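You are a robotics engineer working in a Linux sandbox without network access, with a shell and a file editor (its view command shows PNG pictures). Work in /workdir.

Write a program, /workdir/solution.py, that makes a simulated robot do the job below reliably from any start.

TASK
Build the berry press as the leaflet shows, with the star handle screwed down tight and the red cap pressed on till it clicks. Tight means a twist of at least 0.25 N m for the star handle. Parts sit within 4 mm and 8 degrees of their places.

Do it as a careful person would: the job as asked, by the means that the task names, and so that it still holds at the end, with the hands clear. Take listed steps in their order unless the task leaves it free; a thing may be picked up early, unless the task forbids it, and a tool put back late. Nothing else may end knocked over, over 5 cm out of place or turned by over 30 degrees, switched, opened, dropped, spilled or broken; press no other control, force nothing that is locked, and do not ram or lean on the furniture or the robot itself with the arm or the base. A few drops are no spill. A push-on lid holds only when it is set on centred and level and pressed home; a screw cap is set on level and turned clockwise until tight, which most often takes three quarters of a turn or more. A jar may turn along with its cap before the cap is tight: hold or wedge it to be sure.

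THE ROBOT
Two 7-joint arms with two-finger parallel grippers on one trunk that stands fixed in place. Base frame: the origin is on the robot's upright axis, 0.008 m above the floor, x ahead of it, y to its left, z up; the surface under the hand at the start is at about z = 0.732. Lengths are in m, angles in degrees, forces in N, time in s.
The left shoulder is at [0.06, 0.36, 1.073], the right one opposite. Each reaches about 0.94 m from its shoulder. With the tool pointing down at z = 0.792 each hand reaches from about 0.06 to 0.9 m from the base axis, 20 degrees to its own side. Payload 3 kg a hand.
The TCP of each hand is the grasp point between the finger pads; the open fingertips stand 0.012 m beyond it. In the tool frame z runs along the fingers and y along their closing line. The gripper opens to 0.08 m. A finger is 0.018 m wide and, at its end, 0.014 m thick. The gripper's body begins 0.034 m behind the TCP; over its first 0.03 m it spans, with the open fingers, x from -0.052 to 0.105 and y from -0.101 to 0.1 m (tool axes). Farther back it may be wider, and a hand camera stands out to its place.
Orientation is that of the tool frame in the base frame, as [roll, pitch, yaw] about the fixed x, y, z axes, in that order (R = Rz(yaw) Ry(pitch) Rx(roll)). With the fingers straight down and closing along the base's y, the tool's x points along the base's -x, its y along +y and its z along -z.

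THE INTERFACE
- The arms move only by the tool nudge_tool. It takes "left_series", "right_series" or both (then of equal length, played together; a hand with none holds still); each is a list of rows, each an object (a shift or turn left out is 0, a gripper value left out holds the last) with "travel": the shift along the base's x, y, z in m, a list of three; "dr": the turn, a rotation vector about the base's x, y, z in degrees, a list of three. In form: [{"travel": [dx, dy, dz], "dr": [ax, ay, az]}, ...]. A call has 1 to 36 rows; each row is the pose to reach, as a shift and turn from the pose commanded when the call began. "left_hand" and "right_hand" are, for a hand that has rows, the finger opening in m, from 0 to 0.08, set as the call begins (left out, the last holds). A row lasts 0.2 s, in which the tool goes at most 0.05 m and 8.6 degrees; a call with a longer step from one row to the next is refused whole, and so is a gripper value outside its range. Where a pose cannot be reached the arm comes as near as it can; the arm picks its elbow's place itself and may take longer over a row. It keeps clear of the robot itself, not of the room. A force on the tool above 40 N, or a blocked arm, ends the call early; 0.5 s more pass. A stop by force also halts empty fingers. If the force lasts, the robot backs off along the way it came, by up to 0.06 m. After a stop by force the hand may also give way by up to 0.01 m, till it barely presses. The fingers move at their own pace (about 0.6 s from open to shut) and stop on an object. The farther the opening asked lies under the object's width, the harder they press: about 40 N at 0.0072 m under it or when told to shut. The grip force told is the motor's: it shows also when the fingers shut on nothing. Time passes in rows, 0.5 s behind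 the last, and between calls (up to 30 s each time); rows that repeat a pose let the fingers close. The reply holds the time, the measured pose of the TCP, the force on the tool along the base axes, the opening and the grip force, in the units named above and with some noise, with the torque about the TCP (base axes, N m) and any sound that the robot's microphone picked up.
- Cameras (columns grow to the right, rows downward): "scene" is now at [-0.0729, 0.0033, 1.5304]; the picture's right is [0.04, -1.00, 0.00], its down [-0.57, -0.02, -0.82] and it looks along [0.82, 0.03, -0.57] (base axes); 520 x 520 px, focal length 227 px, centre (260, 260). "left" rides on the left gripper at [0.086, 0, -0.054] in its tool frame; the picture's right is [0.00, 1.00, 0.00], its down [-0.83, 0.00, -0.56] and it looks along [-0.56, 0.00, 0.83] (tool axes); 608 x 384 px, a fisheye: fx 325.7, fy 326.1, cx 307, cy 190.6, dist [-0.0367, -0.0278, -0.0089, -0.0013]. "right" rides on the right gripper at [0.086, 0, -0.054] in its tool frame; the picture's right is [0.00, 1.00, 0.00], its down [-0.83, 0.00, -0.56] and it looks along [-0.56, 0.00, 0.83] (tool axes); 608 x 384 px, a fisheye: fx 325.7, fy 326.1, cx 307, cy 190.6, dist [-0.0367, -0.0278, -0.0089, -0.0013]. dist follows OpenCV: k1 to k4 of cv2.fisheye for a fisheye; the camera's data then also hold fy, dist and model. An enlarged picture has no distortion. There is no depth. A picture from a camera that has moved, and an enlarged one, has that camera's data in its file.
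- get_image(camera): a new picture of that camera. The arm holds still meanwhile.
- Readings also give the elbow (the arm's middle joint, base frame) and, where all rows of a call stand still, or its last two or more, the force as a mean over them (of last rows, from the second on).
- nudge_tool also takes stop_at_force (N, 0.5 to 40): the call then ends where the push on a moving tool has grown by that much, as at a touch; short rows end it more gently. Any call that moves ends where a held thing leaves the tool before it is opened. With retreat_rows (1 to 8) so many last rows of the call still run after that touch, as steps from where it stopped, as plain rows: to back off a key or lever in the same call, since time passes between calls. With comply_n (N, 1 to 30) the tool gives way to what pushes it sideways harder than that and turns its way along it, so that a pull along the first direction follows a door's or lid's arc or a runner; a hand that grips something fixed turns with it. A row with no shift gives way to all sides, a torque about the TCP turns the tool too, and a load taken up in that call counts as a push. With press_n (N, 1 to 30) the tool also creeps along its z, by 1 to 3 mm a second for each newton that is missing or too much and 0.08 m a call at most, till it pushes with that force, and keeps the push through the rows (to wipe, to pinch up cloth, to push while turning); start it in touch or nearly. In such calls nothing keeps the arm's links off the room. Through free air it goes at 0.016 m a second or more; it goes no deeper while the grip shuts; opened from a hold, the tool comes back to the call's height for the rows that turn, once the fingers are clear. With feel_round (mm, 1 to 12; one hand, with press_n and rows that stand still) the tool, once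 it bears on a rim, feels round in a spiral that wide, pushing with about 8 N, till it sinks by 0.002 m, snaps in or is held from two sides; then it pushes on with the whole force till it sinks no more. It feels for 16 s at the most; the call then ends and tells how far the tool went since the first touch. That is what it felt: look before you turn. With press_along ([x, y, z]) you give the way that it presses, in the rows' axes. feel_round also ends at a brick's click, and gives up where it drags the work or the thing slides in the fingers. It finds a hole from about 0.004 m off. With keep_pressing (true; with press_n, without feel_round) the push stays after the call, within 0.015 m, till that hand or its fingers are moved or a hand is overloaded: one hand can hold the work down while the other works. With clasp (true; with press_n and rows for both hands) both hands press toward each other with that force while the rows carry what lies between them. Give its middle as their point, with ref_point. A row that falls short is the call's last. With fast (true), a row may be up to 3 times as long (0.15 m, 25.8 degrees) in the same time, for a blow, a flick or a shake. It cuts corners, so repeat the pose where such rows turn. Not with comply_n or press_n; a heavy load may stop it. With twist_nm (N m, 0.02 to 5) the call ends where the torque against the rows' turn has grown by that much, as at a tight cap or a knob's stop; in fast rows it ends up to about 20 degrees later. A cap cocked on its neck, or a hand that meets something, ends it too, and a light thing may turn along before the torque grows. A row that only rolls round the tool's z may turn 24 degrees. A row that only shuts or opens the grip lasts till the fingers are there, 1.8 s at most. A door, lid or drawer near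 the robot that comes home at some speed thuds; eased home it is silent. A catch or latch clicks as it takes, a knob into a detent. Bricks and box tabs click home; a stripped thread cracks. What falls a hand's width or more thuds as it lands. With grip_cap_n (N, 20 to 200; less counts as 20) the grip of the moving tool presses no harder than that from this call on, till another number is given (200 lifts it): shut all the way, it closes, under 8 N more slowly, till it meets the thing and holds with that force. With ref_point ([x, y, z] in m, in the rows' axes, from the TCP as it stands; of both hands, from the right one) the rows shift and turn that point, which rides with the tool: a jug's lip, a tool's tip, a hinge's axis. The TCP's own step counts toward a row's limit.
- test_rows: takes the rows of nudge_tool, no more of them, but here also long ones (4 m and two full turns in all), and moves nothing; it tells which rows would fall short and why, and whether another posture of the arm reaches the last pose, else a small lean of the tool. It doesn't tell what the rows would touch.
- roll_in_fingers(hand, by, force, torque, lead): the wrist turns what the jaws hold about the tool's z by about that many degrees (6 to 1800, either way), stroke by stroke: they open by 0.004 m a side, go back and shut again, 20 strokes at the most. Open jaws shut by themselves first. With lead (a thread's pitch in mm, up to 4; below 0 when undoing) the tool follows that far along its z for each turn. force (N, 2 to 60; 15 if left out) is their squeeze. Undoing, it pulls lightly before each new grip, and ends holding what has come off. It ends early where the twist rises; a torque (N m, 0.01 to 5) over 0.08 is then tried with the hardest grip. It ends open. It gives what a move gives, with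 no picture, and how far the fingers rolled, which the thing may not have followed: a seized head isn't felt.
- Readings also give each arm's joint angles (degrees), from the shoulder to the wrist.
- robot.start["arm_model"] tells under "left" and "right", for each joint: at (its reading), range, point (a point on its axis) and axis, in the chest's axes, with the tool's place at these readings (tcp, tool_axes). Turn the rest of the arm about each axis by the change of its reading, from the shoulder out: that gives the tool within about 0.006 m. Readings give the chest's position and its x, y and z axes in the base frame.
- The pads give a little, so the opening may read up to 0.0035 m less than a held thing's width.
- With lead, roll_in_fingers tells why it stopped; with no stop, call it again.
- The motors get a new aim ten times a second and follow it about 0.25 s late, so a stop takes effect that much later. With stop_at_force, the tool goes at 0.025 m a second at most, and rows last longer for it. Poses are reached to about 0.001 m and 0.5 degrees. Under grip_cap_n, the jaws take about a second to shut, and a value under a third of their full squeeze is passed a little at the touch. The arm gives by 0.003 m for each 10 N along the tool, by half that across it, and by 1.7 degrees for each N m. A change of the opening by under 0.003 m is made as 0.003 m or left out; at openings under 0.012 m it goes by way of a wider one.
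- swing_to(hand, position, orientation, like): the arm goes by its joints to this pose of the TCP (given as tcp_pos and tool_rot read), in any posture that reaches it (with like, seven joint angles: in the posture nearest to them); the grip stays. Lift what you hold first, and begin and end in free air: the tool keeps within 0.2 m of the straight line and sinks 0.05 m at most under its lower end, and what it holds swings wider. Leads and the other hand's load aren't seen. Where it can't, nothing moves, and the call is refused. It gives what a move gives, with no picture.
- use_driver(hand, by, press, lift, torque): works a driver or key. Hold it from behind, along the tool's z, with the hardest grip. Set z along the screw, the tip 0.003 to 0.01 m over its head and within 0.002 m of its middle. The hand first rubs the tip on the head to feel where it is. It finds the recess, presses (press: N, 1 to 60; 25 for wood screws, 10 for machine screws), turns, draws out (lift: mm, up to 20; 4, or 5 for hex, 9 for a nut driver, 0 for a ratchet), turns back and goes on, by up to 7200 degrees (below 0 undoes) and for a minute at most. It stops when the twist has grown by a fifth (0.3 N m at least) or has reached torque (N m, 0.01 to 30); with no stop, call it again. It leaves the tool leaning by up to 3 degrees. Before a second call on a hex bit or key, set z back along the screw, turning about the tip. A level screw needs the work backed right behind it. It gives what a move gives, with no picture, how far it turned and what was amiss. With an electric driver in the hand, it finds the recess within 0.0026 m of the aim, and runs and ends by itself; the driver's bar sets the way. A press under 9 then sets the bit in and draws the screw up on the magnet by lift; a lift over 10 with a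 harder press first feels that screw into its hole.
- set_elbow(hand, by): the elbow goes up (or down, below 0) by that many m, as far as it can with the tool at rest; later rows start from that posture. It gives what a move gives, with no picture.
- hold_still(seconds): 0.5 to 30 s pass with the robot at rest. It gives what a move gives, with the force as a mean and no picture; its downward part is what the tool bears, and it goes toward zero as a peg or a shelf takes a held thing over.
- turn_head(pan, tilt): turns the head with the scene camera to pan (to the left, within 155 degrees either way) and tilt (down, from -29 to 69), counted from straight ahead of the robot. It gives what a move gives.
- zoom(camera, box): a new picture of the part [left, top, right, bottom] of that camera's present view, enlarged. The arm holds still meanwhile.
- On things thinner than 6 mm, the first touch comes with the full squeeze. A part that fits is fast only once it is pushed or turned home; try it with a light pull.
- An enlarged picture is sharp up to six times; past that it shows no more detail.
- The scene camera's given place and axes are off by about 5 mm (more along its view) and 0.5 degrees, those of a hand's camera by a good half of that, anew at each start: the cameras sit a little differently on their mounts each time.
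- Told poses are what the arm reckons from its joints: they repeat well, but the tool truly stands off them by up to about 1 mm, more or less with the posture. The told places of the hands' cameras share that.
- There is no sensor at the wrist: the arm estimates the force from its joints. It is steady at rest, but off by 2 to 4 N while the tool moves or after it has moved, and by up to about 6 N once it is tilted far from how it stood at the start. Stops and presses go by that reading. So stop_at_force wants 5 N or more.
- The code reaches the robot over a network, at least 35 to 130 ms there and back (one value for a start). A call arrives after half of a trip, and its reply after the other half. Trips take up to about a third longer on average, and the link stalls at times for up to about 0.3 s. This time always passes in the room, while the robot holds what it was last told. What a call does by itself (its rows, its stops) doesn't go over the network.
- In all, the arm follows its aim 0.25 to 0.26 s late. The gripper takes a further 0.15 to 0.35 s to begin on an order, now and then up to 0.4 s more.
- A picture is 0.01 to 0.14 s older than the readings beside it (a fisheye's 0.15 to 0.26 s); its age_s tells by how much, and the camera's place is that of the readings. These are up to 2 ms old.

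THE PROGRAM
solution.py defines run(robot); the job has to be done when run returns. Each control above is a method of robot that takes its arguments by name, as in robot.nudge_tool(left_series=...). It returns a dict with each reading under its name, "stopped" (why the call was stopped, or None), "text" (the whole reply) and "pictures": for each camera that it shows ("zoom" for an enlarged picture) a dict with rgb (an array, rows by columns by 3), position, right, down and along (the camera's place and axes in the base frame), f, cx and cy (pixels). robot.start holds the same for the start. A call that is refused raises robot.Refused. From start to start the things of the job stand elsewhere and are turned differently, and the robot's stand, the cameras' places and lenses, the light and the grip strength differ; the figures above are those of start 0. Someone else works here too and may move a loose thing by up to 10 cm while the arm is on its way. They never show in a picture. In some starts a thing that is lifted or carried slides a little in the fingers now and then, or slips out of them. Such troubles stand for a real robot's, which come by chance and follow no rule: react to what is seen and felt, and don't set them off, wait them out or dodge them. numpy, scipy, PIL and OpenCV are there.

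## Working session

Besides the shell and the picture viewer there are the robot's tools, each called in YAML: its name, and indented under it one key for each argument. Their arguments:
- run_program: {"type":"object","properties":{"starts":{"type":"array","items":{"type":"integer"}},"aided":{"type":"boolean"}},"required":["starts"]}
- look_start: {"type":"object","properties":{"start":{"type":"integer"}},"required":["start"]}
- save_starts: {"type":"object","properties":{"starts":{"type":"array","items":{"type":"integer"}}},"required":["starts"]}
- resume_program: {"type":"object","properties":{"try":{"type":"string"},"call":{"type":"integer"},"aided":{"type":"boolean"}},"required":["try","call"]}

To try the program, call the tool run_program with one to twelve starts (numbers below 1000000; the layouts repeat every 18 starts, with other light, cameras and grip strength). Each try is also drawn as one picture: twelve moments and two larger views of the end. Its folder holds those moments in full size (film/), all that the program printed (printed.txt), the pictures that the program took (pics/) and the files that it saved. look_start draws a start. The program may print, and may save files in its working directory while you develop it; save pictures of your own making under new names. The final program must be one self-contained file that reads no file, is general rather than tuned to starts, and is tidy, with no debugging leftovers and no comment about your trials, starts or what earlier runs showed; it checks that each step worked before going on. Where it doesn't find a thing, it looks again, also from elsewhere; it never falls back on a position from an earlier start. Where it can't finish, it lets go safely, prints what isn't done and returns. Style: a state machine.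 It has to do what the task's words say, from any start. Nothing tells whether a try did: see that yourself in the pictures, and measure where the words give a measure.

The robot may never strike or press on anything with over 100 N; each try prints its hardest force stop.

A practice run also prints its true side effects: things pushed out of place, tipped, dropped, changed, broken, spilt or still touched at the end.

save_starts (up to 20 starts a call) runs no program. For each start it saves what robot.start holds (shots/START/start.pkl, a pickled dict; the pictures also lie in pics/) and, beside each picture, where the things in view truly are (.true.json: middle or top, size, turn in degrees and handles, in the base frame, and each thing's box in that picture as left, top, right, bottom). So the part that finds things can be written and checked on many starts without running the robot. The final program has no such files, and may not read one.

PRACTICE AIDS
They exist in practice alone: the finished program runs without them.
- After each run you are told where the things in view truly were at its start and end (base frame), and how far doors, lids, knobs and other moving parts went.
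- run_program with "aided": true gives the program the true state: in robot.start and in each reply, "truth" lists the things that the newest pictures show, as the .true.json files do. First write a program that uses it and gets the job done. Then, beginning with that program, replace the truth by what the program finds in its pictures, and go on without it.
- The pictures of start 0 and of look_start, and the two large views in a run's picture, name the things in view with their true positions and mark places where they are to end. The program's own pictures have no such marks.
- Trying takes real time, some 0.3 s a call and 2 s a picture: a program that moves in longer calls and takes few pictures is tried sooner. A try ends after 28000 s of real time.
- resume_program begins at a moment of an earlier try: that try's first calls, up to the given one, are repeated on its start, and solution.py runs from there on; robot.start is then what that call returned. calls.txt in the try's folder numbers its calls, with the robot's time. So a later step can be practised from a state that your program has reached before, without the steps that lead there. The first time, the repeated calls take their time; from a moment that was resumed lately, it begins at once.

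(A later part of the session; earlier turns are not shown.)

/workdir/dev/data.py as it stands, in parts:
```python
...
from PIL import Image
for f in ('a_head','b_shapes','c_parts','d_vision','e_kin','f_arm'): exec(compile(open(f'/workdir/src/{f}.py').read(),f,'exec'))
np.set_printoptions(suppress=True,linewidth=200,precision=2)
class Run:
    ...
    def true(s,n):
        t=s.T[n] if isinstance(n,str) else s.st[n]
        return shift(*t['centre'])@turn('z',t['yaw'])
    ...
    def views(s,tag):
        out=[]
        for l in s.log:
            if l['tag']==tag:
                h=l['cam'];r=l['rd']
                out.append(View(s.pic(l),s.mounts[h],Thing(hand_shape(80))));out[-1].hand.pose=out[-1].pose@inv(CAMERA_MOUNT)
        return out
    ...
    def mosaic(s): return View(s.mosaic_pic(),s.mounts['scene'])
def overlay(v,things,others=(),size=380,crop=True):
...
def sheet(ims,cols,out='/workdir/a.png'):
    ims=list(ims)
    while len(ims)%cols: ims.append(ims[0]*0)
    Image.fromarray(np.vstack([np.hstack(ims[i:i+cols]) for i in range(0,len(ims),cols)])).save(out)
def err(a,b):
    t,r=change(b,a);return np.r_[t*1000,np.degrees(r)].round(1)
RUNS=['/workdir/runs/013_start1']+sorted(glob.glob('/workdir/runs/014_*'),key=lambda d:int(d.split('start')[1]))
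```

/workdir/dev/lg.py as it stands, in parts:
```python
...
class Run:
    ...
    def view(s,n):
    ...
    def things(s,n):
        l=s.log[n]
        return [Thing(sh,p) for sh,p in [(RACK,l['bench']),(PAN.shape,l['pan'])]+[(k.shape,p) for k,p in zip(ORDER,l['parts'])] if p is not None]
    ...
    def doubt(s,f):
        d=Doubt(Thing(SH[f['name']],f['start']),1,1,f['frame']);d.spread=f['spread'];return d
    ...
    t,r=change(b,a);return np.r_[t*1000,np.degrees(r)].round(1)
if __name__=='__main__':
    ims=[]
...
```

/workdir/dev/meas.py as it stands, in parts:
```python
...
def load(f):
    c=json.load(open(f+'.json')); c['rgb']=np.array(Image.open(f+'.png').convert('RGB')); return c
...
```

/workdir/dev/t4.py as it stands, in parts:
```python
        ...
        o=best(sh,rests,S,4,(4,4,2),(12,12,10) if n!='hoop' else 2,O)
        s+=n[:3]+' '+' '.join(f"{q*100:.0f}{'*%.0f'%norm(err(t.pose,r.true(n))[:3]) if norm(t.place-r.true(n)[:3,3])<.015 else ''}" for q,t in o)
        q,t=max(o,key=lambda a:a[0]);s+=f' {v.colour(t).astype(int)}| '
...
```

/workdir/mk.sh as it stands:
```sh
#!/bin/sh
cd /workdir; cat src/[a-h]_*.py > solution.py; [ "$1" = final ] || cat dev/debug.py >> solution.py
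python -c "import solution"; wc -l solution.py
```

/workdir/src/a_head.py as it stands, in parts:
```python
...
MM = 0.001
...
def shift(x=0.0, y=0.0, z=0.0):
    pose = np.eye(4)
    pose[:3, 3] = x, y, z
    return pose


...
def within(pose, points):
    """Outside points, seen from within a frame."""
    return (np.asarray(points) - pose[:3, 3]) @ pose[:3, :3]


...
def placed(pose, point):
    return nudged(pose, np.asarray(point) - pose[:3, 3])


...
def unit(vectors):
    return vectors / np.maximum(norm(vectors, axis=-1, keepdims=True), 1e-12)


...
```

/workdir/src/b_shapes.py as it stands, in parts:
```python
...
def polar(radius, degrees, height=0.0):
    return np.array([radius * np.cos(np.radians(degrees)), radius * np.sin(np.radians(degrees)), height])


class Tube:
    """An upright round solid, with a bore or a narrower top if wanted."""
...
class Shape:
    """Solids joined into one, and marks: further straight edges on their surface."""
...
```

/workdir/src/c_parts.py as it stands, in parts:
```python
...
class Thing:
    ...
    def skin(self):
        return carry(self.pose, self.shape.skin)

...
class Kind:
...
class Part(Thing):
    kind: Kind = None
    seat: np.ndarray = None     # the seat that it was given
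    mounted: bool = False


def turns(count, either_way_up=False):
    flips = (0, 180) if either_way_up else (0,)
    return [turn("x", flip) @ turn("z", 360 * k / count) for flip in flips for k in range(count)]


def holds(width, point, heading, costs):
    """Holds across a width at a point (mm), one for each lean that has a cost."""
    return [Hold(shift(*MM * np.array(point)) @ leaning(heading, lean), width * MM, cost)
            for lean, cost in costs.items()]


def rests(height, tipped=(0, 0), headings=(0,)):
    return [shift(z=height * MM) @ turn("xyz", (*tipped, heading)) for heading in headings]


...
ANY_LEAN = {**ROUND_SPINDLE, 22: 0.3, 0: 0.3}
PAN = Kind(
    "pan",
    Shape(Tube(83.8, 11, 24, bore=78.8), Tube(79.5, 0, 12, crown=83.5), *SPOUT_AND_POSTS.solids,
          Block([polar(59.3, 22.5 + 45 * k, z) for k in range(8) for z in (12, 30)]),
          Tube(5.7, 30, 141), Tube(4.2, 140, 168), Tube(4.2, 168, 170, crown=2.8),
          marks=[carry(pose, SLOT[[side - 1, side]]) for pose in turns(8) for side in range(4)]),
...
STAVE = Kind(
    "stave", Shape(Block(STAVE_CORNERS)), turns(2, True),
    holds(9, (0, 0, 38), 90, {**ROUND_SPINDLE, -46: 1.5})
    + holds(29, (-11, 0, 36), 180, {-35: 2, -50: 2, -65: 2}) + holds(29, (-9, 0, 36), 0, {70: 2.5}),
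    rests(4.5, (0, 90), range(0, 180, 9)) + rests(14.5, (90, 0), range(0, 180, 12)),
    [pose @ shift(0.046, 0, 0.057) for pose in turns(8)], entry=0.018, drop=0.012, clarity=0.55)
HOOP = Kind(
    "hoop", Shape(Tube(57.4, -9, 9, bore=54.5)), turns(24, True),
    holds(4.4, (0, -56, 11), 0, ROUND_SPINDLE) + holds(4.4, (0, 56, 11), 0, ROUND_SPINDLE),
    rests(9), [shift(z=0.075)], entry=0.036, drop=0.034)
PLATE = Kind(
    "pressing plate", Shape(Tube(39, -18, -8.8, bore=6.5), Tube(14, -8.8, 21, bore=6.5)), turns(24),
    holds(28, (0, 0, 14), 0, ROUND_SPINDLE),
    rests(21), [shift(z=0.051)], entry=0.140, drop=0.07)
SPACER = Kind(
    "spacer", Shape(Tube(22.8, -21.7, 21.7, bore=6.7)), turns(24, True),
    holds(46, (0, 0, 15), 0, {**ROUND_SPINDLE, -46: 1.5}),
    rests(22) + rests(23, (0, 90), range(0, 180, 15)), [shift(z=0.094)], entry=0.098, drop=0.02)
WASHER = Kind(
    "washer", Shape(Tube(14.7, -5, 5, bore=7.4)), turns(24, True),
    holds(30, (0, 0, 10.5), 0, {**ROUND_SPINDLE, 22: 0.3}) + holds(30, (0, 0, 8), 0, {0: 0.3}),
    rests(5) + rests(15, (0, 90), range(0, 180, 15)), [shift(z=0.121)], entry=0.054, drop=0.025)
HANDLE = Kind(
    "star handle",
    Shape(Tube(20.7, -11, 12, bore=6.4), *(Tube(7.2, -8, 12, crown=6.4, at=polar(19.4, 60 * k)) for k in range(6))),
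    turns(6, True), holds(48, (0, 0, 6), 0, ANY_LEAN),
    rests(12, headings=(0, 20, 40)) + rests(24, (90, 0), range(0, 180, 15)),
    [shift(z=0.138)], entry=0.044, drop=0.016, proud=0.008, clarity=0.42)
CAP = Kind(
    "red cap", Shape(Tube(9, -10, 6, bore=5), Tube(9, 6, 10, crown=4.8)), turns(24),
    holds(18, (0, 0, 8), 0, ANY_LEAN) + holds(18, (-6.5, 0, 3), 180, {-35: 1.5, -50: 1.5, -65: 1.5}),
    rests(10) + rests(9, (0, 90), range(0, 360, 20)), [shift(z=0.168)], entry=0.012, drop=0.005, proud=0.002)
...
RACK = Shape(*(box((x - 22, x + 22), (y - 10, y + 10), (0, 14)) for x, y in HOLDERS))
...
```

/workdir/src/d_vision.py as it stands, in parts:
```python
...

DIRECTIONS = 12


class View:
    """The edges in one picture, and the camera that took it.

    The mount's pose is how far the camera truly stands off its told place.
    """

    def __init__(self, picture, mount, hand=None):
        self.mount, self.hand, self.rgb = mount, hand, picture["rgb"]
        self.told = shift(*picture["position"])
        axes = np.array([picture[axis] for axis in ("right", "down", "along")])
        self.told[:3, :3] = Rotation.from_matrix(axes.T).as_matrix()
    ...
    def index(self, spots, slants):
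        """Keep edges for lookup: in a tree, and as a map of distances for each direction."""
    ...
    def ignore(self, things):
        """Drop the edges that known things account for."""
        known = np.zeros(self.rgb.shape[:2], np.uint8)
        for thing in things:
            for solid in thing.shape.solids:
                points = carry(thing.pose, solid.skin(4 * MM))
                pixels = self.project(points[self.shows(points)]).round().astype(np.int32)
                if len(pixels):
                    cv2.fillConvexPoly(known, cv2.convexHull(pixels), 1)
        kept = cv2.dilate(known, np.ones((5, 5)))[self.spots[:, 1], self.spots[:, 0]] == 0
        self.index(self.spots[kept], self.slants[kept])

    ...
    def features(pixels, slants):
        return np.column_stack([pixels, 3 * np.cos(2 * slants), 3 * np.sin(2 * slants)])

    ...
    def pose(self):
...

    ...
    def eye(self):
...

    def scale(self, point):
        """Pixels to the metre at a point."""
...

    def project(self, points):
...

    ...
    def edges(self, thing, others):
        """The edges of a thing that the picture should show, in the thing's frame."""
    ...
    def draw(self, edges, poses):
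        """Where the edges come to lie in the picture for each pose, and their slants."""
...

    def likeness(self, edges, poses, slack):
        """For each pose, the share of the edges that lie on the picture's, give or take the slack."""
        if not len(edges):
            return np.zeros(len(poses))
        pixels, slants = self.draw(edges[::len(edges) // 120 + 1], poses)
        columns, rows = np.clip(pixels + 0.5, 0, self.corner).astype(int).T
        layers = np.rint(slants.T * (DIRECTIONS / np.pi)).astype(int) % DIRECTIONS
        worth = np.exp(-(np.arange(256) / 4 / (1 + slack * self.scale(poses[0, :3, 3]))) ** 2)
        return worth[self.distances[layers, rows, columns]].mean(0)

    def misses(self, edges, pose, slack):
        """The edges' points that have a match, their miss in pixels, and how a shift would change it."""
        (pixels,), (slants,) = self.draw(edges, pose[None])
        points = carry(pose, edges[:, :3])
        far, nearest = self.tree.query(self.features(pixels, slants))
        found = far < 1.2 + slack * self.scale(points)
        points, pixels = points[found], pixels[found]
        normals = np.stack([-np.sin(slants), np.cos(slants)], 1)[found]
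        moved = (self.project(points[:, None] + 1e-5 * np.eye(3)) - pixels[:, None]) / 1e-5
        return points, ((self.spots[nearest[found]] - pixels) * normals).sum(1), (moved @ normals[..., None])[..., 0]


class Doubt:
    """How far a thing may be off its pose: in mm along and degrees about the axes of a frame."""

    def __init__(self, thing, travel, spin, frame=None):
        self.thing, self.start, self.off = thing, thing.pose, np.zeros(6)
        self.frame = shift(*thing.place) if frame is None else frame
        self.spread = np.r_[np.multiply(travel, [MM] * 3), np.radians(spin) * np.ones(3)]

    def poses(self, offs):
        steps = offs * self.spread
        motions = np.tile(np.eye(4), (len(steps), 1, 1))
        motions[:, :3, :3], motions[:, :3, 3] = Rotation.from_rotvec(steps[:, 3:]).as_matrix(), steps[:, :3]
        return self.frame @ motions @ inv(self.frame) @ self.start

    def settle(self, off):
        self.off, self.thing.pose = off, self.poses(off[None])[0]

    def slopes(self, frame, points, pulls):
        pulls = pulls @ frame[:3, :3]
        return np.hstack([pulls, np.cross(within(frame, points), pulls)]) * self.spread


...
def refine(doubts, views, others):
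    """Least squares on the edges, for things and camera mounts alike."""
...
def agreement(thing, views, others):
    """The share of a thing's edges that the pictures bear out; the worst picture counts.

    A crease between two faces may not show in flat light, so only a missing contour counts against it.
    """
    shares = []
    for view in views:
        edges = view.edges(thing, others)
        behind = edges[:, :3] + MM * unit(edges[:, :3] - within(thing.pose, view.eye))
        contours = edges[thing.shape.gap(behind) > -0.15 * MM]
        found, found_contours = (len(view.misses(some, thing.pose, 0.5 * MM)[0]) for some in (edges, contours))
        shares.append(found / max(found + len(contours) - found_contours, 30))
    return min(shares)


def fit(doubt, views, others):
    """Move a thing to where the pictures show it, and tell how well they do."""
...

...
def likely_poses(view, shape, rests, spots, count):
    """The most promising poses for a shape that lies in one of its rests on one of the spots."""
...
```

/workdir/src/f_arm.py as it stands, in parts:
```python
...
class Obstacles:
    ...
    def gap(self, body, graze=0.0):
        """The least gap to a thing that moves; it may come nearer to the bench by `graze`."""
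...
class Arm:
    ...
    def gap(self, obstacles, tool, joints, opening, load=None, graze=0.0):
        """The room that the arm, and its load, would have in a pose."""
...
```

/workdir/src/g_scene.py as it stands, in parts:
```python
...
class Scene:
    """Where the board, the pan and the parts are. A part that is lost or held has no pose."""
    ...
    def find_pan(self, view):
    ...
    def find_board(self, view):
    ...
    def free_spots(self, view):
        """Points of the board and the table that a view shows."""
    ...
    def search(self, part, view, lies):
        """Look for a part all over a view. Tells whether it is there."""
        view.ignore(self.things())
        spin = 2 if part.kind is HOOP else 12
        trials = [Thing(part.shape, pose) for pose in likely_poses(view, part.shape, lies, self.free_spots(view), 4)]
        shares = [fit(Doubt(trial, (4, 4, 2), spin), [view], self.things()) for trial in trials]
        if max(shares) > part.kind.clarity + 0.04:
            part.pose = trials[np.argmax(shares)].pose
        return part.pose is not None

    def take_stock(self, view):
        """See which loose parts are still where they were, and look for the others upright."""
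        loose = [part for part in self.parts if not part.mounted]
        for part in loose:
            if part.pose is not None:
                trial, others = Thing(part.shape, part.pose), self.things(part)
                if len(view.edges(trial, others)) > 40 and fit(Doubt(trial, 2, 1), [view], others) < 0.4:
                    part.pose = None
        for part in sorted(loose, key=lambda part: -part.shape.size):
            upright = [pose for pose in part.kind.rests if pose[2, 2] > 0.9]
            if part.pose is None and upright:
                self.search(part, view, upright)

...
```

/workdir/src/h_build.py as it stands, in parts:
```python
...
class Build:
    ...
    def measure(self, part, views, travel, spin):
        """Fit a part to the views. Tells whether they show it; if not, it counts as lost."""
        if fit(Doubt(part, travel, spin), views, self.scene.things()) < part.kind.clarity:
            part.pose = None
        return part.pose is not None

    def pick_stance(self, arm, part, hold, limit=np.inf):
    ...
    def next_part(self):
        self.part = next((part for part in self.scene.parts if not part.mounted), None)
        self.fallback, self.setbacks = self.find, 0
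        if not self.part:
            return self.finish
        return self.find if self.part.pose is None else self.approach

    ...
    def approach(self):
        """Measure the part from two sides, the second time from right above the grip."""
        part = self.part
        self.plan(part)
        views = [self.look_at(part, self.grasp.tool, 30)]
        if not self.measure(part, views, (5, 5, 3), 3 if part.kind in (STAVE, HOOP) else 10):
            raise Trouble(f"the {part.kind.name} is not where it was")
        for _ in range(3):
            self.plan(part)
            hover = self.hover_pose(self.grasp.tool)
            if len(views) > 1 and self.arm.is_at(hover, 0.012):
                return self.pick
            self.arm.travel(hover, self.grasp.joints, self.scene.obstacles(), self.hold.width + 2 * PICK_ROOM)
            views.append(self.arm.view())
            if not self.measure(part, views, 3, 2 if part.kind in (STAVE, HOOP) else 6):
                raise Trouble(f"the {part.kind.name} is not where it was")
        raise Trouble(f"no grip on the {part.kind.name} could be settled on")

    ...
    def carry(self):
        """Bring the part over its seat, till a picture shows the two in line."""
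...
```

```bash
cd /workdir && ls dev/*.pkl *.pkl 2>/dev/null; sed -i "s/for f in ('a_head','b_shapes','c_parts','d_vision','e_kin','f_arm')/for f in ('a_head','b_shapes','c_parts','d_vision','e_kin','f_arm','g_scene')/" dev/data.py; cat > dev/t5.py <<'E'
from data import *
cal=pickle.load(open('/workdir/dev/cal.pkl','rb'))
NM={HOOP:'hoop',PLATE:'plate',SPACER:'block',WASHER:'washer',HANDLE:'handle',CAP:'cap'}
_fit=fit;Q=[]
import data
def fit2(d,v,o):
    q=_fit(d,v,o);Q.append((q,d.thing));return q
data.fit=fit2
for d in RUNS[int(sys.argv[1])::2]:
    r=Run(d);t0=time.time()
    for k,m in cal[d][1].items(): r.mounts[k].pose=m
    S=Scene(None);v=r.mosaic();Q.clear()
    S.find_pan(v);S.pan.pose=placed(S.pan.pose,cal[d][0][:3,3]);S.find_board(v);S.take_stock(v)
    def rep():
        s='';last=None
        for q,t in Q:
            k=[k for k in NM if k.shape is t.shape]
            if t.shape is not last: s+=' |'+(NM[k[0]][:3] if k else '')
            last=t.shape
            s+=f" {q*100:.0f}"
            if k and norm(t.place-r.true(NM[k[0]])[:3,3])<.015: s+='*'
        return s
    print(d[-7:],err(S.pan.pose,r.pan)[5],rep(),round(time.time()-t0),flush=True)
    Q.clear()
    for p in S.parts[8:]:
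        t=Thing(p.shape,r.true(NM[p.kind]));fit2(Doubt(t,3,12),r.views(NM[p.kind]),S.things(p))
    print('     near',rep());Q.clear()
    for k in (STAVE,CAP,WASHER):
        for vv in [v]+r.views('over'):
            p=Part(k.shape,kind=k);S.search(p,vv,k.rests);Q[-4:]=[max(Q[-4:],key=lambda a:a[0])]
    print('     extra',rep(),round(time.time()-t0),flush=True)
E
export OMP_NUM_THREADS=1 OPENBLAS_NUM_THREADS=1; cd dev; (python t5.py 0 > o0.txt 2>&1 &  python t5.py 1 > o1.txt 2>&1; wait); cat o0.txt o1.txt
```

```text
dev/cal.pkl
dev/fits.pkl
_start1 0.6  | 86 | 86 86 | 92 92 89 94 93 97 98 98 |hoo 92* 88* 88* 91* |pla 94* 47 95* 33 |blo 96* 42 94* 41 |han 65* 29 31 33* |was 91* 39 37 92* |cap 96* 54 31 31 11
     near  |hoo 87* |pla 85* |blo 89* |was 89* |han 64* |cap 93*
     extra  | 71 41 13 |cap 41 40 3 |was 44 63 35 60
_start4 -0.1  | 82 | 91 74 | 91 95 92 95 91 95 94 98 |hoo 92* 94* 46 90* |pla 92* 34 90* 32 |blo 97* 34 96* 29 |han 67* 63* 26* 33 |was 81* 80* 37 55 |cap 40 21 36 25 10
     near  |hoo 85* |pla 80* |blo 92* |was 89* |han 67* |cap 97*
     extra  | 80 8 55 |cap 49 84* 55 |was 48 0 7 56
_start6 0.5  | 83 | 89 87 | 91 95 95 96 94 97 99 96 |hoo 86* 87* 65* 80* |pla 91* 88* 23 91* |blo 94* 48 41 40 |han 66* 33 35 45* |was 86* 42 31 35 |cap 92* 90* 40 28 11
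     near  |hoo 88* |pla 90* |blo 95* |was 91* |han 66* |cap 91*
     extra  | 80 62 64 |cap 56 43 55 |was 58 47 64 59
_start8 0.1  | 82 | 88 74 | 93 90 90 95 91 97 100 98 |hoo 92* 93* 89* 90* |pla 89* 47* 39 22 |blo 94* 42 36 29 |han 64* 62* 41* 24* |was 88* 40 40 35 |cap 91* 53 24 32 11
     near  |hoo 90* |pla 85* |blo 97* |was 91* |han 73* |cap 95*
     extra  | 82 90 76 |cap 43 48 46 |was 52 0 0 61
start10 -0.0  | 89 | 89 75 | 96 97 94 98 91 97 100 98 |hoo 91* 91* 90* 91* |pla 88* 35 34 88* |blo 96* 40 97* 30 |han 65* 28 49* 23 |was 90* 39 89* 90* |cap 47* 91* 49 37 11
     near  |hoo 84* |pla 81* |blo 88* |was 90* |han 68* |cap 63*
     extra  | 75 60 60 |cap 40 20 47 |was 45 0 60 64
start13 -0.1  | 81 | 90 90 | 94 97 91 96 92 94 98 98 |hoo 95* 93* 47 93* |pla 91* 90* 91* 27 |blo 89* 27 26 24 |han 67* 33 34* 29* |was 91* 25 92* 43 |cap 93* 92* 94 26 12
     near  |hoo 85* |pla 70* |blo 89* |was 93* |han 64* |cap 96*
     extra  | 89 72 92 |cap 49 49 49 |was 80 53 45 61
start47 0.3  | 88 | 90 48 | 96 90 93 97 89 98 98 97 |hoo 94* 52 95* 43 |pla 93* 92* 93* 41 |blo 99* 45 93* 36 |han 73* 30* 66* 37 |was 80* 39 42 35 |cap 28 64 22 33 11
     near  |hoo 91* |pla 88* |blo 91* |was 93* |han 54* |cap 91*
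     extra  | 83 49 3 |cap 44 80* 53 |was 44 67 3 57
_start2 0.4  | 85 | 89 71 | 92 94 83 97 90 96 99 98 |hoo 96* 94* 93* 89* |pla 90* 92 28* 26 |blo 43 96* 39 29 |han 66* 31 37 45* |was 86* 51 62 28 |cap 23 16 33 39 11
     near  |hoo 90* |pla 93* |blo 96* |was 92* |han 69* |cap 88*
     extra  | 82 57 67 |cap 45 86* 41 |was 48 84 33 60
_start5 0.2  | 84 | 89 73 | 90 95 92 92 92 97 98 95 |hoo 84* 85* 86* 88* |pla 93* 31 94* 33 |blo 81* 36 34 33 |han 65* 29* 63* 30* |was 91* 89* 45 26 |cap 93 28 29 39 11
     near  |hoo 89* |pla 89* |blo 91* |was 91* |han 63* |cap 89*
     extra  | 79 44 95 |cap 42 47 67 |was 40 27 57 57
_start7 0.8  | 84 | 85 85 | 90 93 94 93 92 98 99 98 |hoo 97* 96* 53 93* |pla 90* 23 91* 40* |blo 99* 43 37 34 |han 69* 64* 27* 58 |was 88* 43 42 39 |cap 92* 30 29 22 12
     near  |hoo 92* |pla 88* |blo 92* |was 87* |han 71* |cap 91*
     extra  | 79 77 70 |cap 47 71 56 |was 43 40 71 59
_start9 0.2  | 90 | 91 89 | 93 97 94 96 94 97 100 96 |hoo 96* 94* 58* 92* |pla 94* 52* 92* 28 |blo 98* 34 35 29 |han 70* 49* 36* 35 |was 88* 50 55 24 |cap 95* 43 23 28 11
     near  |hoo 91* |pla 88* |blo 87* |was 90* |han 65* |cap 93*
     extra  | 73 63 73 |cap 46 37 40 |was 47 47 77 58
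start12 0.0  | 85 | 89 46 | 95 96 93 97 97 96 99 97 |hoo 94* 92* 96* 93* |pla 93* 46* 28 32 |blo 41 97* 31 42 |han 71* 37 23* 44 |was 76* 86* 28 92* |cap 49 20 76* 35 12
     near  |hoo 95* |pla 89* |blo 98* |was 54* |han 70* |cap 91*
     extra  | 75 64 58 |cap 48 49 36 |was 36 0 59 63
start14 0.0  | 86 | 90 45 | 93 95 96 96 96 98 99 99 |hoo 89* 89* 88* 66* |pla 93* 36 93* 35* |blo 96* 47 32 34 |han 71* 34* 31 35 |was 89* 57 59 43* |cap 90* 44 36 30 12
     near  |hoo 90* |pla 92* |blo 96* |was 90* |han 54* |cap 94*
     extra  | 81 0 35 |cap 41 48 56 |was 61 37 48 62
```

```bash
cd /workdir/dev && cat > t6.py <<'E'
from data import *
cal=pickle.load(open('/workdir/dev/cal.pkl','rb'))
NM={HOOP:'hoop',PLATE:'plate',SPACER:'block',WASHER:'washer',HANDLE:'handle',CAP:'cap',STAVE:'stave'}
_fit=fit;Q=[]
import data
def fit2(d,v,o):
    q=_fit(d,v,o);Q.append((q,d.thing,v[0],o));return q
data.fit=fit2;out=[]
SN={id(k.shape):n for k,n in NM.items()};SN[id(PAN.shape)]='pan';SN[id(RACK)]='rack'
for d in RUNS[int(sys.argv[1])::2]:
    r=Run(d);t0=time.time()
    for k,m in cal[d][1].items(): r.mounts[k].pose=m
    S=Scene(None);v=r.mosaic();V=[v]+r.views('over')
    S.find_pan(v);S.pan.pose=placed(S.pan.pose,cal[d][0][:3,3]);S.find_board(v);Q.clear();S.take_stock(v)
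    for p in S.parts[8:]:
        if p.pose is None or norm(p.place-r.true(NM[p.kind])[:3,3])>.01: p.pose=r.true(NM[p.kind])
    for k in (STAVE,CAP,WASHER):
        for vv in V:
            p=Part(k.shape,kind=k);S.search(p,vv,k.rests)
    for q,t,vv,o in Q:
        n=SN[id(t.shape)];T=[r.true(i) for i in range(8)] if n=='stave' else [r.true(n)]
        out.append(dict(d=d,name=n,q=q,pose=t.pose,view=V.index(vv),true=min(norm(t.place-x[:3,3]) for x in T),others=[(SN[id(x.shape)],x.pose) for x in o if x.pose is not None]))
pickle.dump(out,open(f'cand{sys.argv[1]}.pkl','wb'))
E
export OMP_NUM_THREADS=1 OPENBLAS_NUM_THREADS=1; (python t6.py 0 > o0.txt 2>&1 &  python t6.py 1 > o1.txt 2>&1; wait); cat o0.txt o1.txt
cat > t7.py <<'E'
from data import *
cal=pickle.load(open('/workdir/dev/cal.pkl','rb'))
C=pickle.load(open('cand0.pkl','rb'))+pickle.load(open('cand1.pkl','rb'))
SH=dict(hoop=HOOP.shape,plate=PLATE.shape,block=SPACER.shape,washer=WASHER.shape,handle=HANDLE.shape,cap=CAP.shape,stave=STAVE.shape,pan=PAN.shape,rack=RACK)
@cache
def VV(d):
    r=Run(d)
    for k,m in cal[d][1].items(): r.mounts[k].pose=m
    return [r.mosaic()]+r.views('over')
if __name__=='__main__':
    F=[c for c in C if c['true']>.015 and c['q']>.72];F.sort(key=lambda c:-c['q']);ims=[]
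    for c in F[:28]:
        im=overlay(VV(c['d'])[c['view']],[Thing(SH[c['name']],c['pose'])],[Thing(SH[n],p) for n,p in c['others']],220)
        cv2.putText(im,f"{c['d'][-2:]} {c['name']} {c['q']:.2f} {c['true']*1000:.0f}",(3,14),0,.45,(255,255,255));ims.append(im)
    sheet(ims,7)
E
python t7.py
```

```text
(no output)
```

View /workdir/a.png

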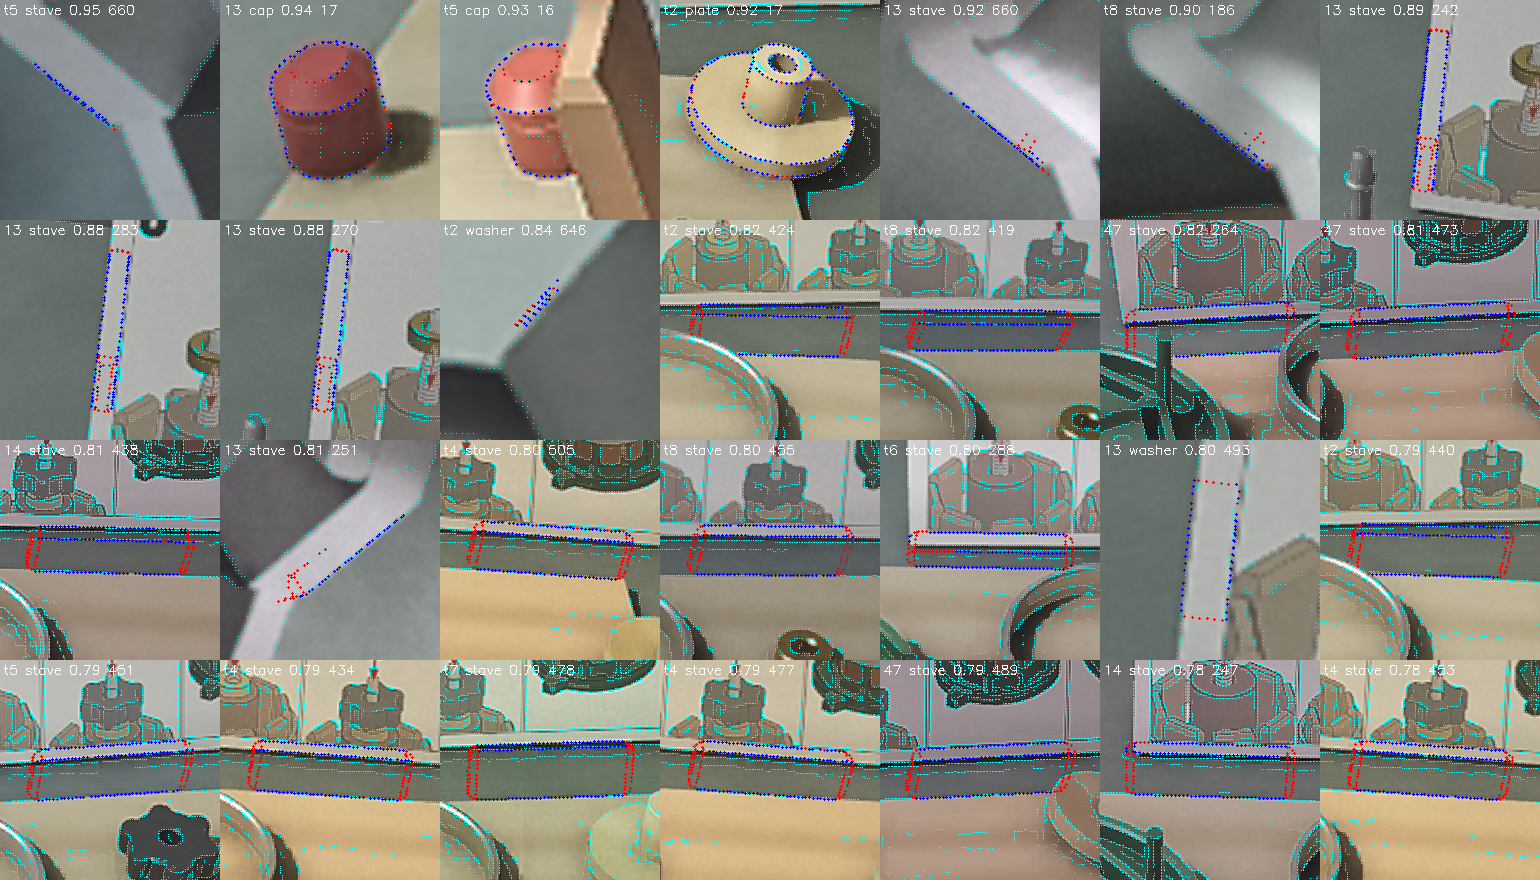

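```bash
cd /workdir && python - <<'E'
s=open('src/d_vision.py').read()
old=s[s.index('    def likeness'):s.index('class Doubt')]
new='''    def likeness(self, edges, poses, slack):
        """For each pose, the share of the edges that lie on the picture's, give or take the slack."""
        if not len(edges):
            return np.zeros(len(poses))
        pixels, slants = self.draw(edges[::len(edges) // 120 + 1], poses)
        columns, rows = np.clip(pixels + 0.5, 0, self.corner).astype(int).T
        layers = np.rint(slants.T * (DIRECTIONS / np.pi)).astype(int) % DIRECTIONS
        worth = np.exp(-(np.arange(256) / 4 / (1 + slack * self.scale(poses[0, :3, 3]))) ** 2)
        return votes(slants[0]) @ worth[self.distances[layers, rows, columns]]

    def matches(self, edges, pose, slack):
        """Which edges the picture shows, their slants, and the ways in pixels to where it shows them."""
        (pixels,), (slants,) = self.draw(edges, pose[None])
        far, nearest = self.tree.query(self.features(pixels, slants))
        return far < 1.2 + slack * self.scale(carry(pose, edges[:, :3])), slants, self.spots[nearest] - pixels

    def misses(self, edges, pose, slack):
        """The edges' points that have a match, their miss in pixels, and how a shift would change it."""
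        found, slants, ways = self.matches(edges, pose, slack)
        points, normals = carry(pose, edges[found, None, :3]), crosswise(slants[found])
        moved = (self.project(points + 1e-5 * np.eye(3)) - self.project(points)) / 1e-5
        return points[:, 0], (ways[found] * normals).sum(1), (moved @ normals[..., None])[..., 0]


'''
s=s.replace(old,new)
old=s[s.index("        behind = edges[:, :3]"):s.index("    return min(shares)")]
new='''        behind = edges[:, :3] + MM * unit(edges[:, :3] - within(thing.pose, view.eye))
        found, slants, _ = view.matches(edges, thing.pose, 0.5 * MM)
        due = found | (thing.shape.gap(behind) > -0.15 * MM)
        shares.append(votes(slants[due]) @ found[due])
'''
s=s.replace(old,new)
s=s.replace('''DIRECTIONS = 12

''','''DIRECTIONS = 12


def crosswise(slants):
    return np.stack([-np.sin(slants), np.cos(slants)], 1)


def votes(slants):
    """Weights for edges that give each direction the same say; they add up to 1, or less for very few."""
    normals = crosswise(slants)
    return (normals @ inv(normals.T @ normals + np.eye(2)) * normals).sum(1) / 2

''')
s=s.replace('''        for thing in things:
            for solid in thing.shape.solids:
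                points = carry(thing.pose, solid.skin(4 * MM))''','''        for thing in filter(None, [*things, self.hand]):
            for solid in thing.shape.solids:
                points = carry(thing.pose, solid.skin(4 * MM))''')
open('src/d_vision.py','w').write(s)
E
export OMP_NUM_THREADS=1 OPENBLAS_NUM_THREADS=1; cd dev; (python t5.py 0 > o0.txt 2>&1 &  python t5.py 1 > o1.txt 2>&1; wait); cat o0.txt o1.txt
```

```text
_start1 0.6  | 86 | 86 86 | 87 89 88 91 89 94 95 95 |hoo 90* 91* 87* 90* |pla 91* 38 94* 33 |blo 94* 41 92* 36 |han 64* 62* 29 63* |was 91* 39 35 92* |cap 93* 52 35 28 11
     near  |hoo 87* |pla 84* |blo 88* |was 87* |han 58* |cap 92*
     extra  | 50 38 36 |cap 47 69* 43 |was 50 27 31 58
_start4 -0.1  | 82 | 90 73 | 88 91 90 90 89 90 90 94 |hoo 91* 91* 46 88* |pla 89* 33 87* 29 |blo 96* 32 94* 32 |han 64* 66* 62* 27 |was 78* 39 78* 39 |cap 38 37 34 24 10
     near  |hoo 84* |pla 80* |blo 91* |was 88* |han 66* |cap 95*
     extra  | 48 20 45 |cap 50 83* 40 |was 57 35 34 55
_start6 0.5  | 82 | 88 86 | 87 91 93 92 91 94 96 92 |hoo 85* 85* 36 77* |pla 89* 86* 21 88* |blo 95* 45 40 46 |han 65* 33 29 44* |was 84* 42 45 57 |cap 89* 91* 26 29 10
     near  |hoo 88* |pla 89* |blo 93* |was 89* |han 65* |cap 90*
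     extra  | 69 53 53 |cap 41 62 46 |was 45 36 38 59
_start8 0.1  | 81 | 88 73 | 88 84 87 91 86 94 96 95 |hoo 93* 88* 87* 85* |pla 86* 86* 38 27 |blo 93* 41 38 28 |han 63* 63* 37* 29 |was 86* 37 37 35 |cap 90* 51 22 90 11
     near  |hoo 89* |pla 85* |blo 95* |was 91* |han 72* |cap 93*
     extra  | 58 50 45 |cap 45 35* 47 |was 42 26 57 58
start10 -0.0  | 89 | 88 74 | 92 94 89 94 88 95 97 95 |hoo 90* 90* 89* 39 |pla 87* 34 34 46* |blo 95* 38 95* 31 |han 62* 24 44* 24 |was 88* 38 88* 84* |cap 42* 87* 48 33 11
     near  |hoo 83* |pla 81* |blo 90* |was 88* |han 67* |cap 63*
     extra  | 61 45 52 |cap 42 42* 32 |was 40 40 35 56
start13 -0.1  | 81 | 89 90 | 89 93 89 90 87 91 94 95 |hoo 92* 92* 46 90* |pla 90* 87* 86* 25 |blo 87* 26 12 27 |han 61* 33 27 31* |was 87* 38 38* 42 |cap 90* 90* 92 27 12
     near  |hoo 83* |pla 70* |blo 88* |was 93* |han 63* |cap 94*
     extra  | 57 39 40 |cap 47 43* 40 |was 46 38 34 58
start47 0.3  | 87 | 90 47 | 89 89 88 93 86 94 96 95 |hoo 92* 46 89* 38 |pla 91* 92* 37 27 |blo 97* 43 97* 39 |han 71* 51* 63* 26 |was 81* 34 38 26 |cap 16 63 23 28 11
     near  |hoo 90* |pla 87* |blo 90* |was 90* |han 54* |cap 91*
     extra  | 53 42 48 |cap 51 78* 42 |was 46 27 39 57
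_start2 0.3  | 85 | 89 80 | 89 89 82 94 86 93 96 91 |hoo 94* 93* 94* 87* |pla 89* 89 27* 32 |blo 44 94* 36 27 |han 67* 34 39 60* |was 83* 51 22 46 |cap 21 21 32 38 11
     near  |hoo 89* |pla 92* |blo 94* |was 92* |han 68* |cap 86*
     extra  | 60 42 36 |cap 36 85* 47 |was 45 41 31 57
_start5 0.2  | 83 | 88 88 | 84 92 89 88 89 94 96 93 |hoo 88* 68* 87* 86* |pla 92* 33 34* 40 |blo 80* 31 32 29 |han 64* 26* 64* 33* |was 88* 88* 42 31 |cap 89 39 30 36 11
     near  |hoo 88* |pla 87* |blo 90* |was 89* |han 62* |cap 87*
     extra  | 51 38 45 |cap 41 34 46 |was 45 40 23 59
_start7 0.8  | 84 | 85 54 | 88 91 89 90 89 94 96 95 |hoo 96* 96* 94* 92* |pla 88* 91* 21 32* |blo 97* 40 31 30 |han 68* 61* 30* 56 |was 87* 39 58 84* |cap 91* 28 29 29 11
     near  |hoo 92* |pla 87* |blo 91* |was 86* |han 70* |cap 89*
     extra  | 48 37 44 |cap 47 37 51 |was 43 41 34 58
_start9 0.2  | 90 | 91 89 | 90 94 91 93 90 95 97 94 |hoo 96* 91* 82* 91* |pla 91* 41* 91* 30 |blo 97* 34 34 26 |han 69* 47* 25* 30 |was 89* 48 45 45 |cap 93* 45 19 26 12
     near  |hoo 90* |pla 86* |blo 85* |was 84* |han 64* |cap 92*
     extra  | 59 40 31 |cap 54 61* 38 |was 43 39 24 60
start12 0.0  | 85 | 89 42 | 92 94 90 94 93 94 96 94 |hoo 95* 94* 96* 92* |pla 91* 84* 24 27 |blo 40 96* 34 32 |han 70* 34 22* 36 |was 82* 79* 32 25 |cap 53 28 73* 39 12
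     near  |hoo 95* |pla 88* |blo 96* |was 52* |han 68* |cap 89*
     extra  | 64 40 50 |cap 44 38* 48 |was 41 53 39 58
start14 0.0  | 86 | 90 45 | 90 92 91 94 92 95 96 96 |hoo 89* 89* 90* 42 |pla 91* 37 91* 43* |blo 40 96* 46 28 |han 70* 35* 30 34 |was 87* 66 66 65* |cap 87* 42 35 30 11
     near  |hoo 90* |pla 92* |blo 94* |was 88* |han 53* |cap 93*
     extra  | 64 42 44 |cap 42 42 41 |was 44 24 52 56
```

```bash
cd /workdir/dev && cat > t8.py <<'E'
from data import *
cal=pickle.load(open('/workdir/dev/cal.pkl','rb'));ims=[]
for d in [RUNS[i] for i in (0,5,11)]:
    r=Run(d)
    for k,m in cal[d][1].items(): r.mounts[k].pose=m
    V=r.views('handle')+[r.mosaic()];t=Thing(HANDLE.shape,r.true('handle'));print(fit(Doubt(t,3,6),V,[]),err(t.pose,r.true('handle')),r.T['handle'])
    ims+=[overlay(v,[t],size=400) for v in V]
sheet(ims,3)
E
python t8.py
```

```text
0.29084499533807295 [ 0.6 -1.1  1.1 -1.7 -1.2  0.9] {'name': 'star handle', 'centre': [0.635, -0.309, 0.749], 'size': [0.054, 0.049, 0.024], 'yaw': 26.0, 'tilt': 2, 'foot_top_z': [0.736, 0.763]}
0.6233131945404221 [ 1.6 -1.2  1.5  0.8  0.6  0.3] {'name': 'star handle', 'centre': [0.571, -0.487, 0.762], 'size': [0.054, 0.049, 0.024], 'yaw': 106.0, 'tilt': 0, 'foot_top_z': [0.75, 0.774]}
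0.5353144450973752 [-0.4  0.4 -0.8  0.4  0.2 -0.3] {'name': 'star handle', 'centre': [0.539, -0.317, 0.767], 'size': [0.054, 0.049, 0.024], 'yaw': 27.0, 'tilt': 0, 'foot_top_z': [0.755, 0.779]}
```

View /workdir/a.png

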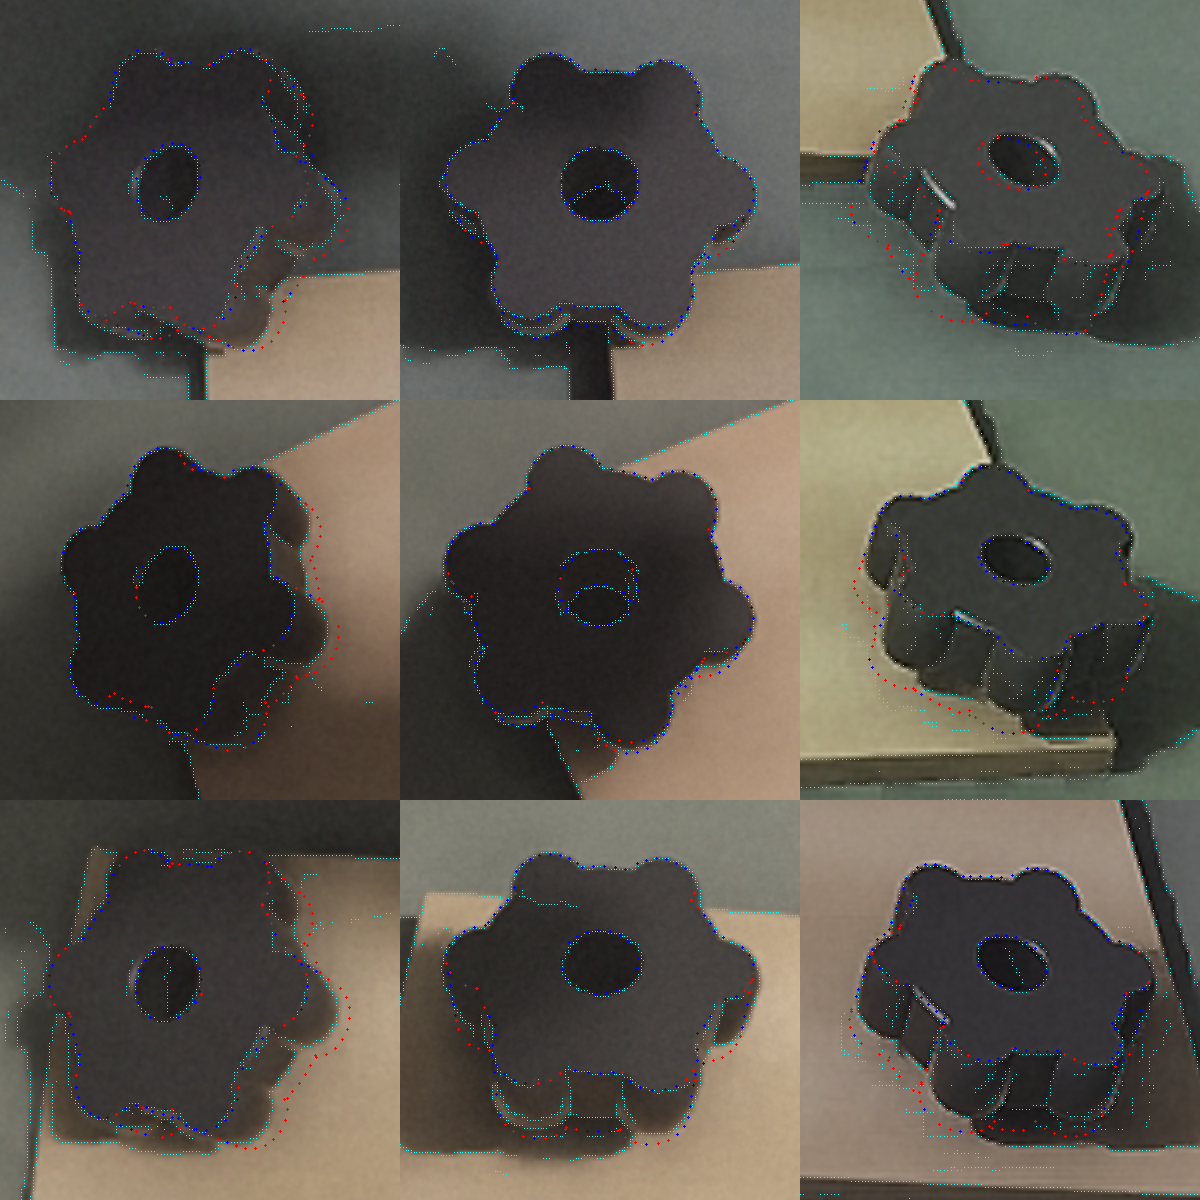

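```bash
cd /workdir/dev && cat > t9.py <<'E'
from data import *
cal=pickle.load(open('cal.pkl','rb'))
f=lambda r,b,lr,lc,z0,zb,br,cr:Shape(Tube(br,-12,zb+.5,bore=b),Tube(r,zb,12,bore=b),*(Tube(lr,z0,12,crown=cr,at=polar(lc,60*k)) for k in range(6)))
p=np.array([20.7,6.4,6.8,19.6,-4,-4,13,6.6]);D=[]
for d in RUNS[int(sys.argv[1])::2][:5]:
    r=Run(d)
    for k,m in cal[d][1].items(): r.mounts[k].pose=m
    for V in (r.views('handle'),[r.mosaic()]):
        t=Thing(f(*p),r.true('handle'));print(round(fit(Doubt(t,3,3),V,[]),2),end=' ');D.append((V,t.pose))
def sc(p):
    S=f(*p);out=[]
    for V,P in D:
        t=Thing(S,P);refine([Doubt(t,3,.5)],V,[])
        for v in V:
            e=v.edges(t,[]);x,m,_=v.misses(e,t.pose,.001);out.append(np.exp(-(m/(.5+.0003*v.scale(x)))**2).sum()/len(e))
    return np.mean(out)
b=b0=sc(p)
for st in(1,.4):
    for i in range(len(p)):
        for s in(st,-st):
            for _ in range(4):
                q=p.copy();q[i]+=s;v=sc(q)
                if v<=b+.002:break
                b,p=v,q
print(p,round(b0,3),round(b,3),flush=True)
E
export OMP_NUM_THREADS=1 OPENBLAS_NUM_THREADS=1; (python t9.py 0 > o0.txt 2>&1 &  python t9.py 1 > o1.txt 2>&1; wait); cat o0.txt o1.txt
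```

```text
0.73 0.77 0.79 0.78 0.84 0.84 0.86 0.71 0.86 0.75 [20.7  6.4  5.8 19.6 -4.  -4.  13.   6.6] 0.598 0.618
0.88 0.83 0.73 0.81 0.86 0.76 0.73 0.85 0.85 0.81 [20.7  6.4  6.2 19.6 -4.  -4.  14.   6.2] 0.614 0.638
```

```bash
cd /workdir && cat > ed.py <<'E'
import glob
def sub(old,new,n=1):
    fs=[f for f in sorted(glob.glob('/workdir/src/*.py'))+['/workdir/dev/debug.py'] if old in open(f).read()]
    assert len(fs)==1,(fs,old[:80])
    s=open(fs[0]).read();assert n==0 or s.count(old)==n,(s.count(old),old[:80])
    open(fs[0],'w').write(s.replace(old,new))
def between(a,b,new):
    fs=[f for f in sorted(glob.glob('/workdir/src/*.py')) if a in open(f).read()];assert len(fs)==1,(fs,a)
    s=open(fs[0]).read();i=s.index(a);j=s.index(b,i+1) if b else len(s)
    open(fs[0],'w').write(s[:i]+new+s[j:])
E
python - <<'E'
from ed import *
between('HANDLE = Kind(','CAP = Kind(','''HANDLE = Kind(
    "star handle",
    Shape(Tube(13.5, -12, -3.5, bore=6.4), Tube(20.7, -4, 12, bore=6.4),
          *(Tube(6.4, -4, 12, at=polar(19.6, 60 * k)) for k in range(6))),
    turns(6), holds(48, (0, 0, 7), 0, ANY_LEAN),
    rests(12, headings=(0, 20, 40)) + rests(24, (90, 0), range(0, 360, 20)),
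    [shift(z=0.138)], entry=0.044, drop=0.016, proud=0.008, clarity=0.52)
''')
sub('''    seat: np.ndarray = None     # the seat that it was given
''','''    seat: np.ndarray = None     # the seat that it was given
    last_seen: np.ndarray = None
''')
sub('''    mounted: bool = False
''','''    mounted: bool = False

    def lose(self, last_seen):
        self.pose, self.last_seen = None, last_seen
''')
sub('''        if fit(Doubt(part, travel, spin), views, self.scene.things()) < part.kind.clarity:
            part.pose = None
''','''        doubt = Doubt(part, travel, spin)
        if fit(doubt, views, self.scene.things()) < part.kind.clarity:
            part.lose(doubt.start)
''')
sub('''        trials = [Thing(part.shape, pose) for pose in likely_poses(view, part.shape, lies, self.free_spots(view), 4)]
''','''        poses = [part.last_seen, *likely_poses(view, part.shape, lies, self.free_spots(view), 4)]
        trials = [Thing(part.shape, pose) for pose in poses if pose is not None]
''')
sub("part.kind.clarity + 0.04","part.kind.clarity + 0.1")
sub('''[view], others) < 0.4:
                    part.pose = None''','''[view], others) < 0.5:
                    part.lose(part.pose)''')
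sub("entry=0.018, drop=0.012, clarity=0.55)","entry=0.018, drop=0.012)")
sub('''        self.part = next((part for part in self.scene.parts if not part.mounted), None)
        self.fallback, self.setbacks = self.find, 0
        if not self.part:
            return self.finish
''','''        """Go on in the leaflet's order; of the staves, take the handiest."""
        def effort(part):
            if part.pose is None:
                return np.inf
            return min(self.pick_stance(arm, part, part.kind.holds[0]).cost for arm in self.arms)
        loose = [part for part in self.scene.parts if not part.mounted]
        self.fallback, self.setbacks = self.find, 0
        if not loose:
            return self.finish
        self.part = min((part for part in loose if part.kind is loose[0].kind), key=effort)
''')
sub("self.measure(part, views, (5, 5, 3), 3 if part.kind in (STAVE, HOOP) else 10)","self.measure(part, views, *((4, 3) if part.kind in (STAVE, HOOP) else ((7, 7, 4), 12)))")
E
./mk.sh
```

```text
1442 solution.py
```

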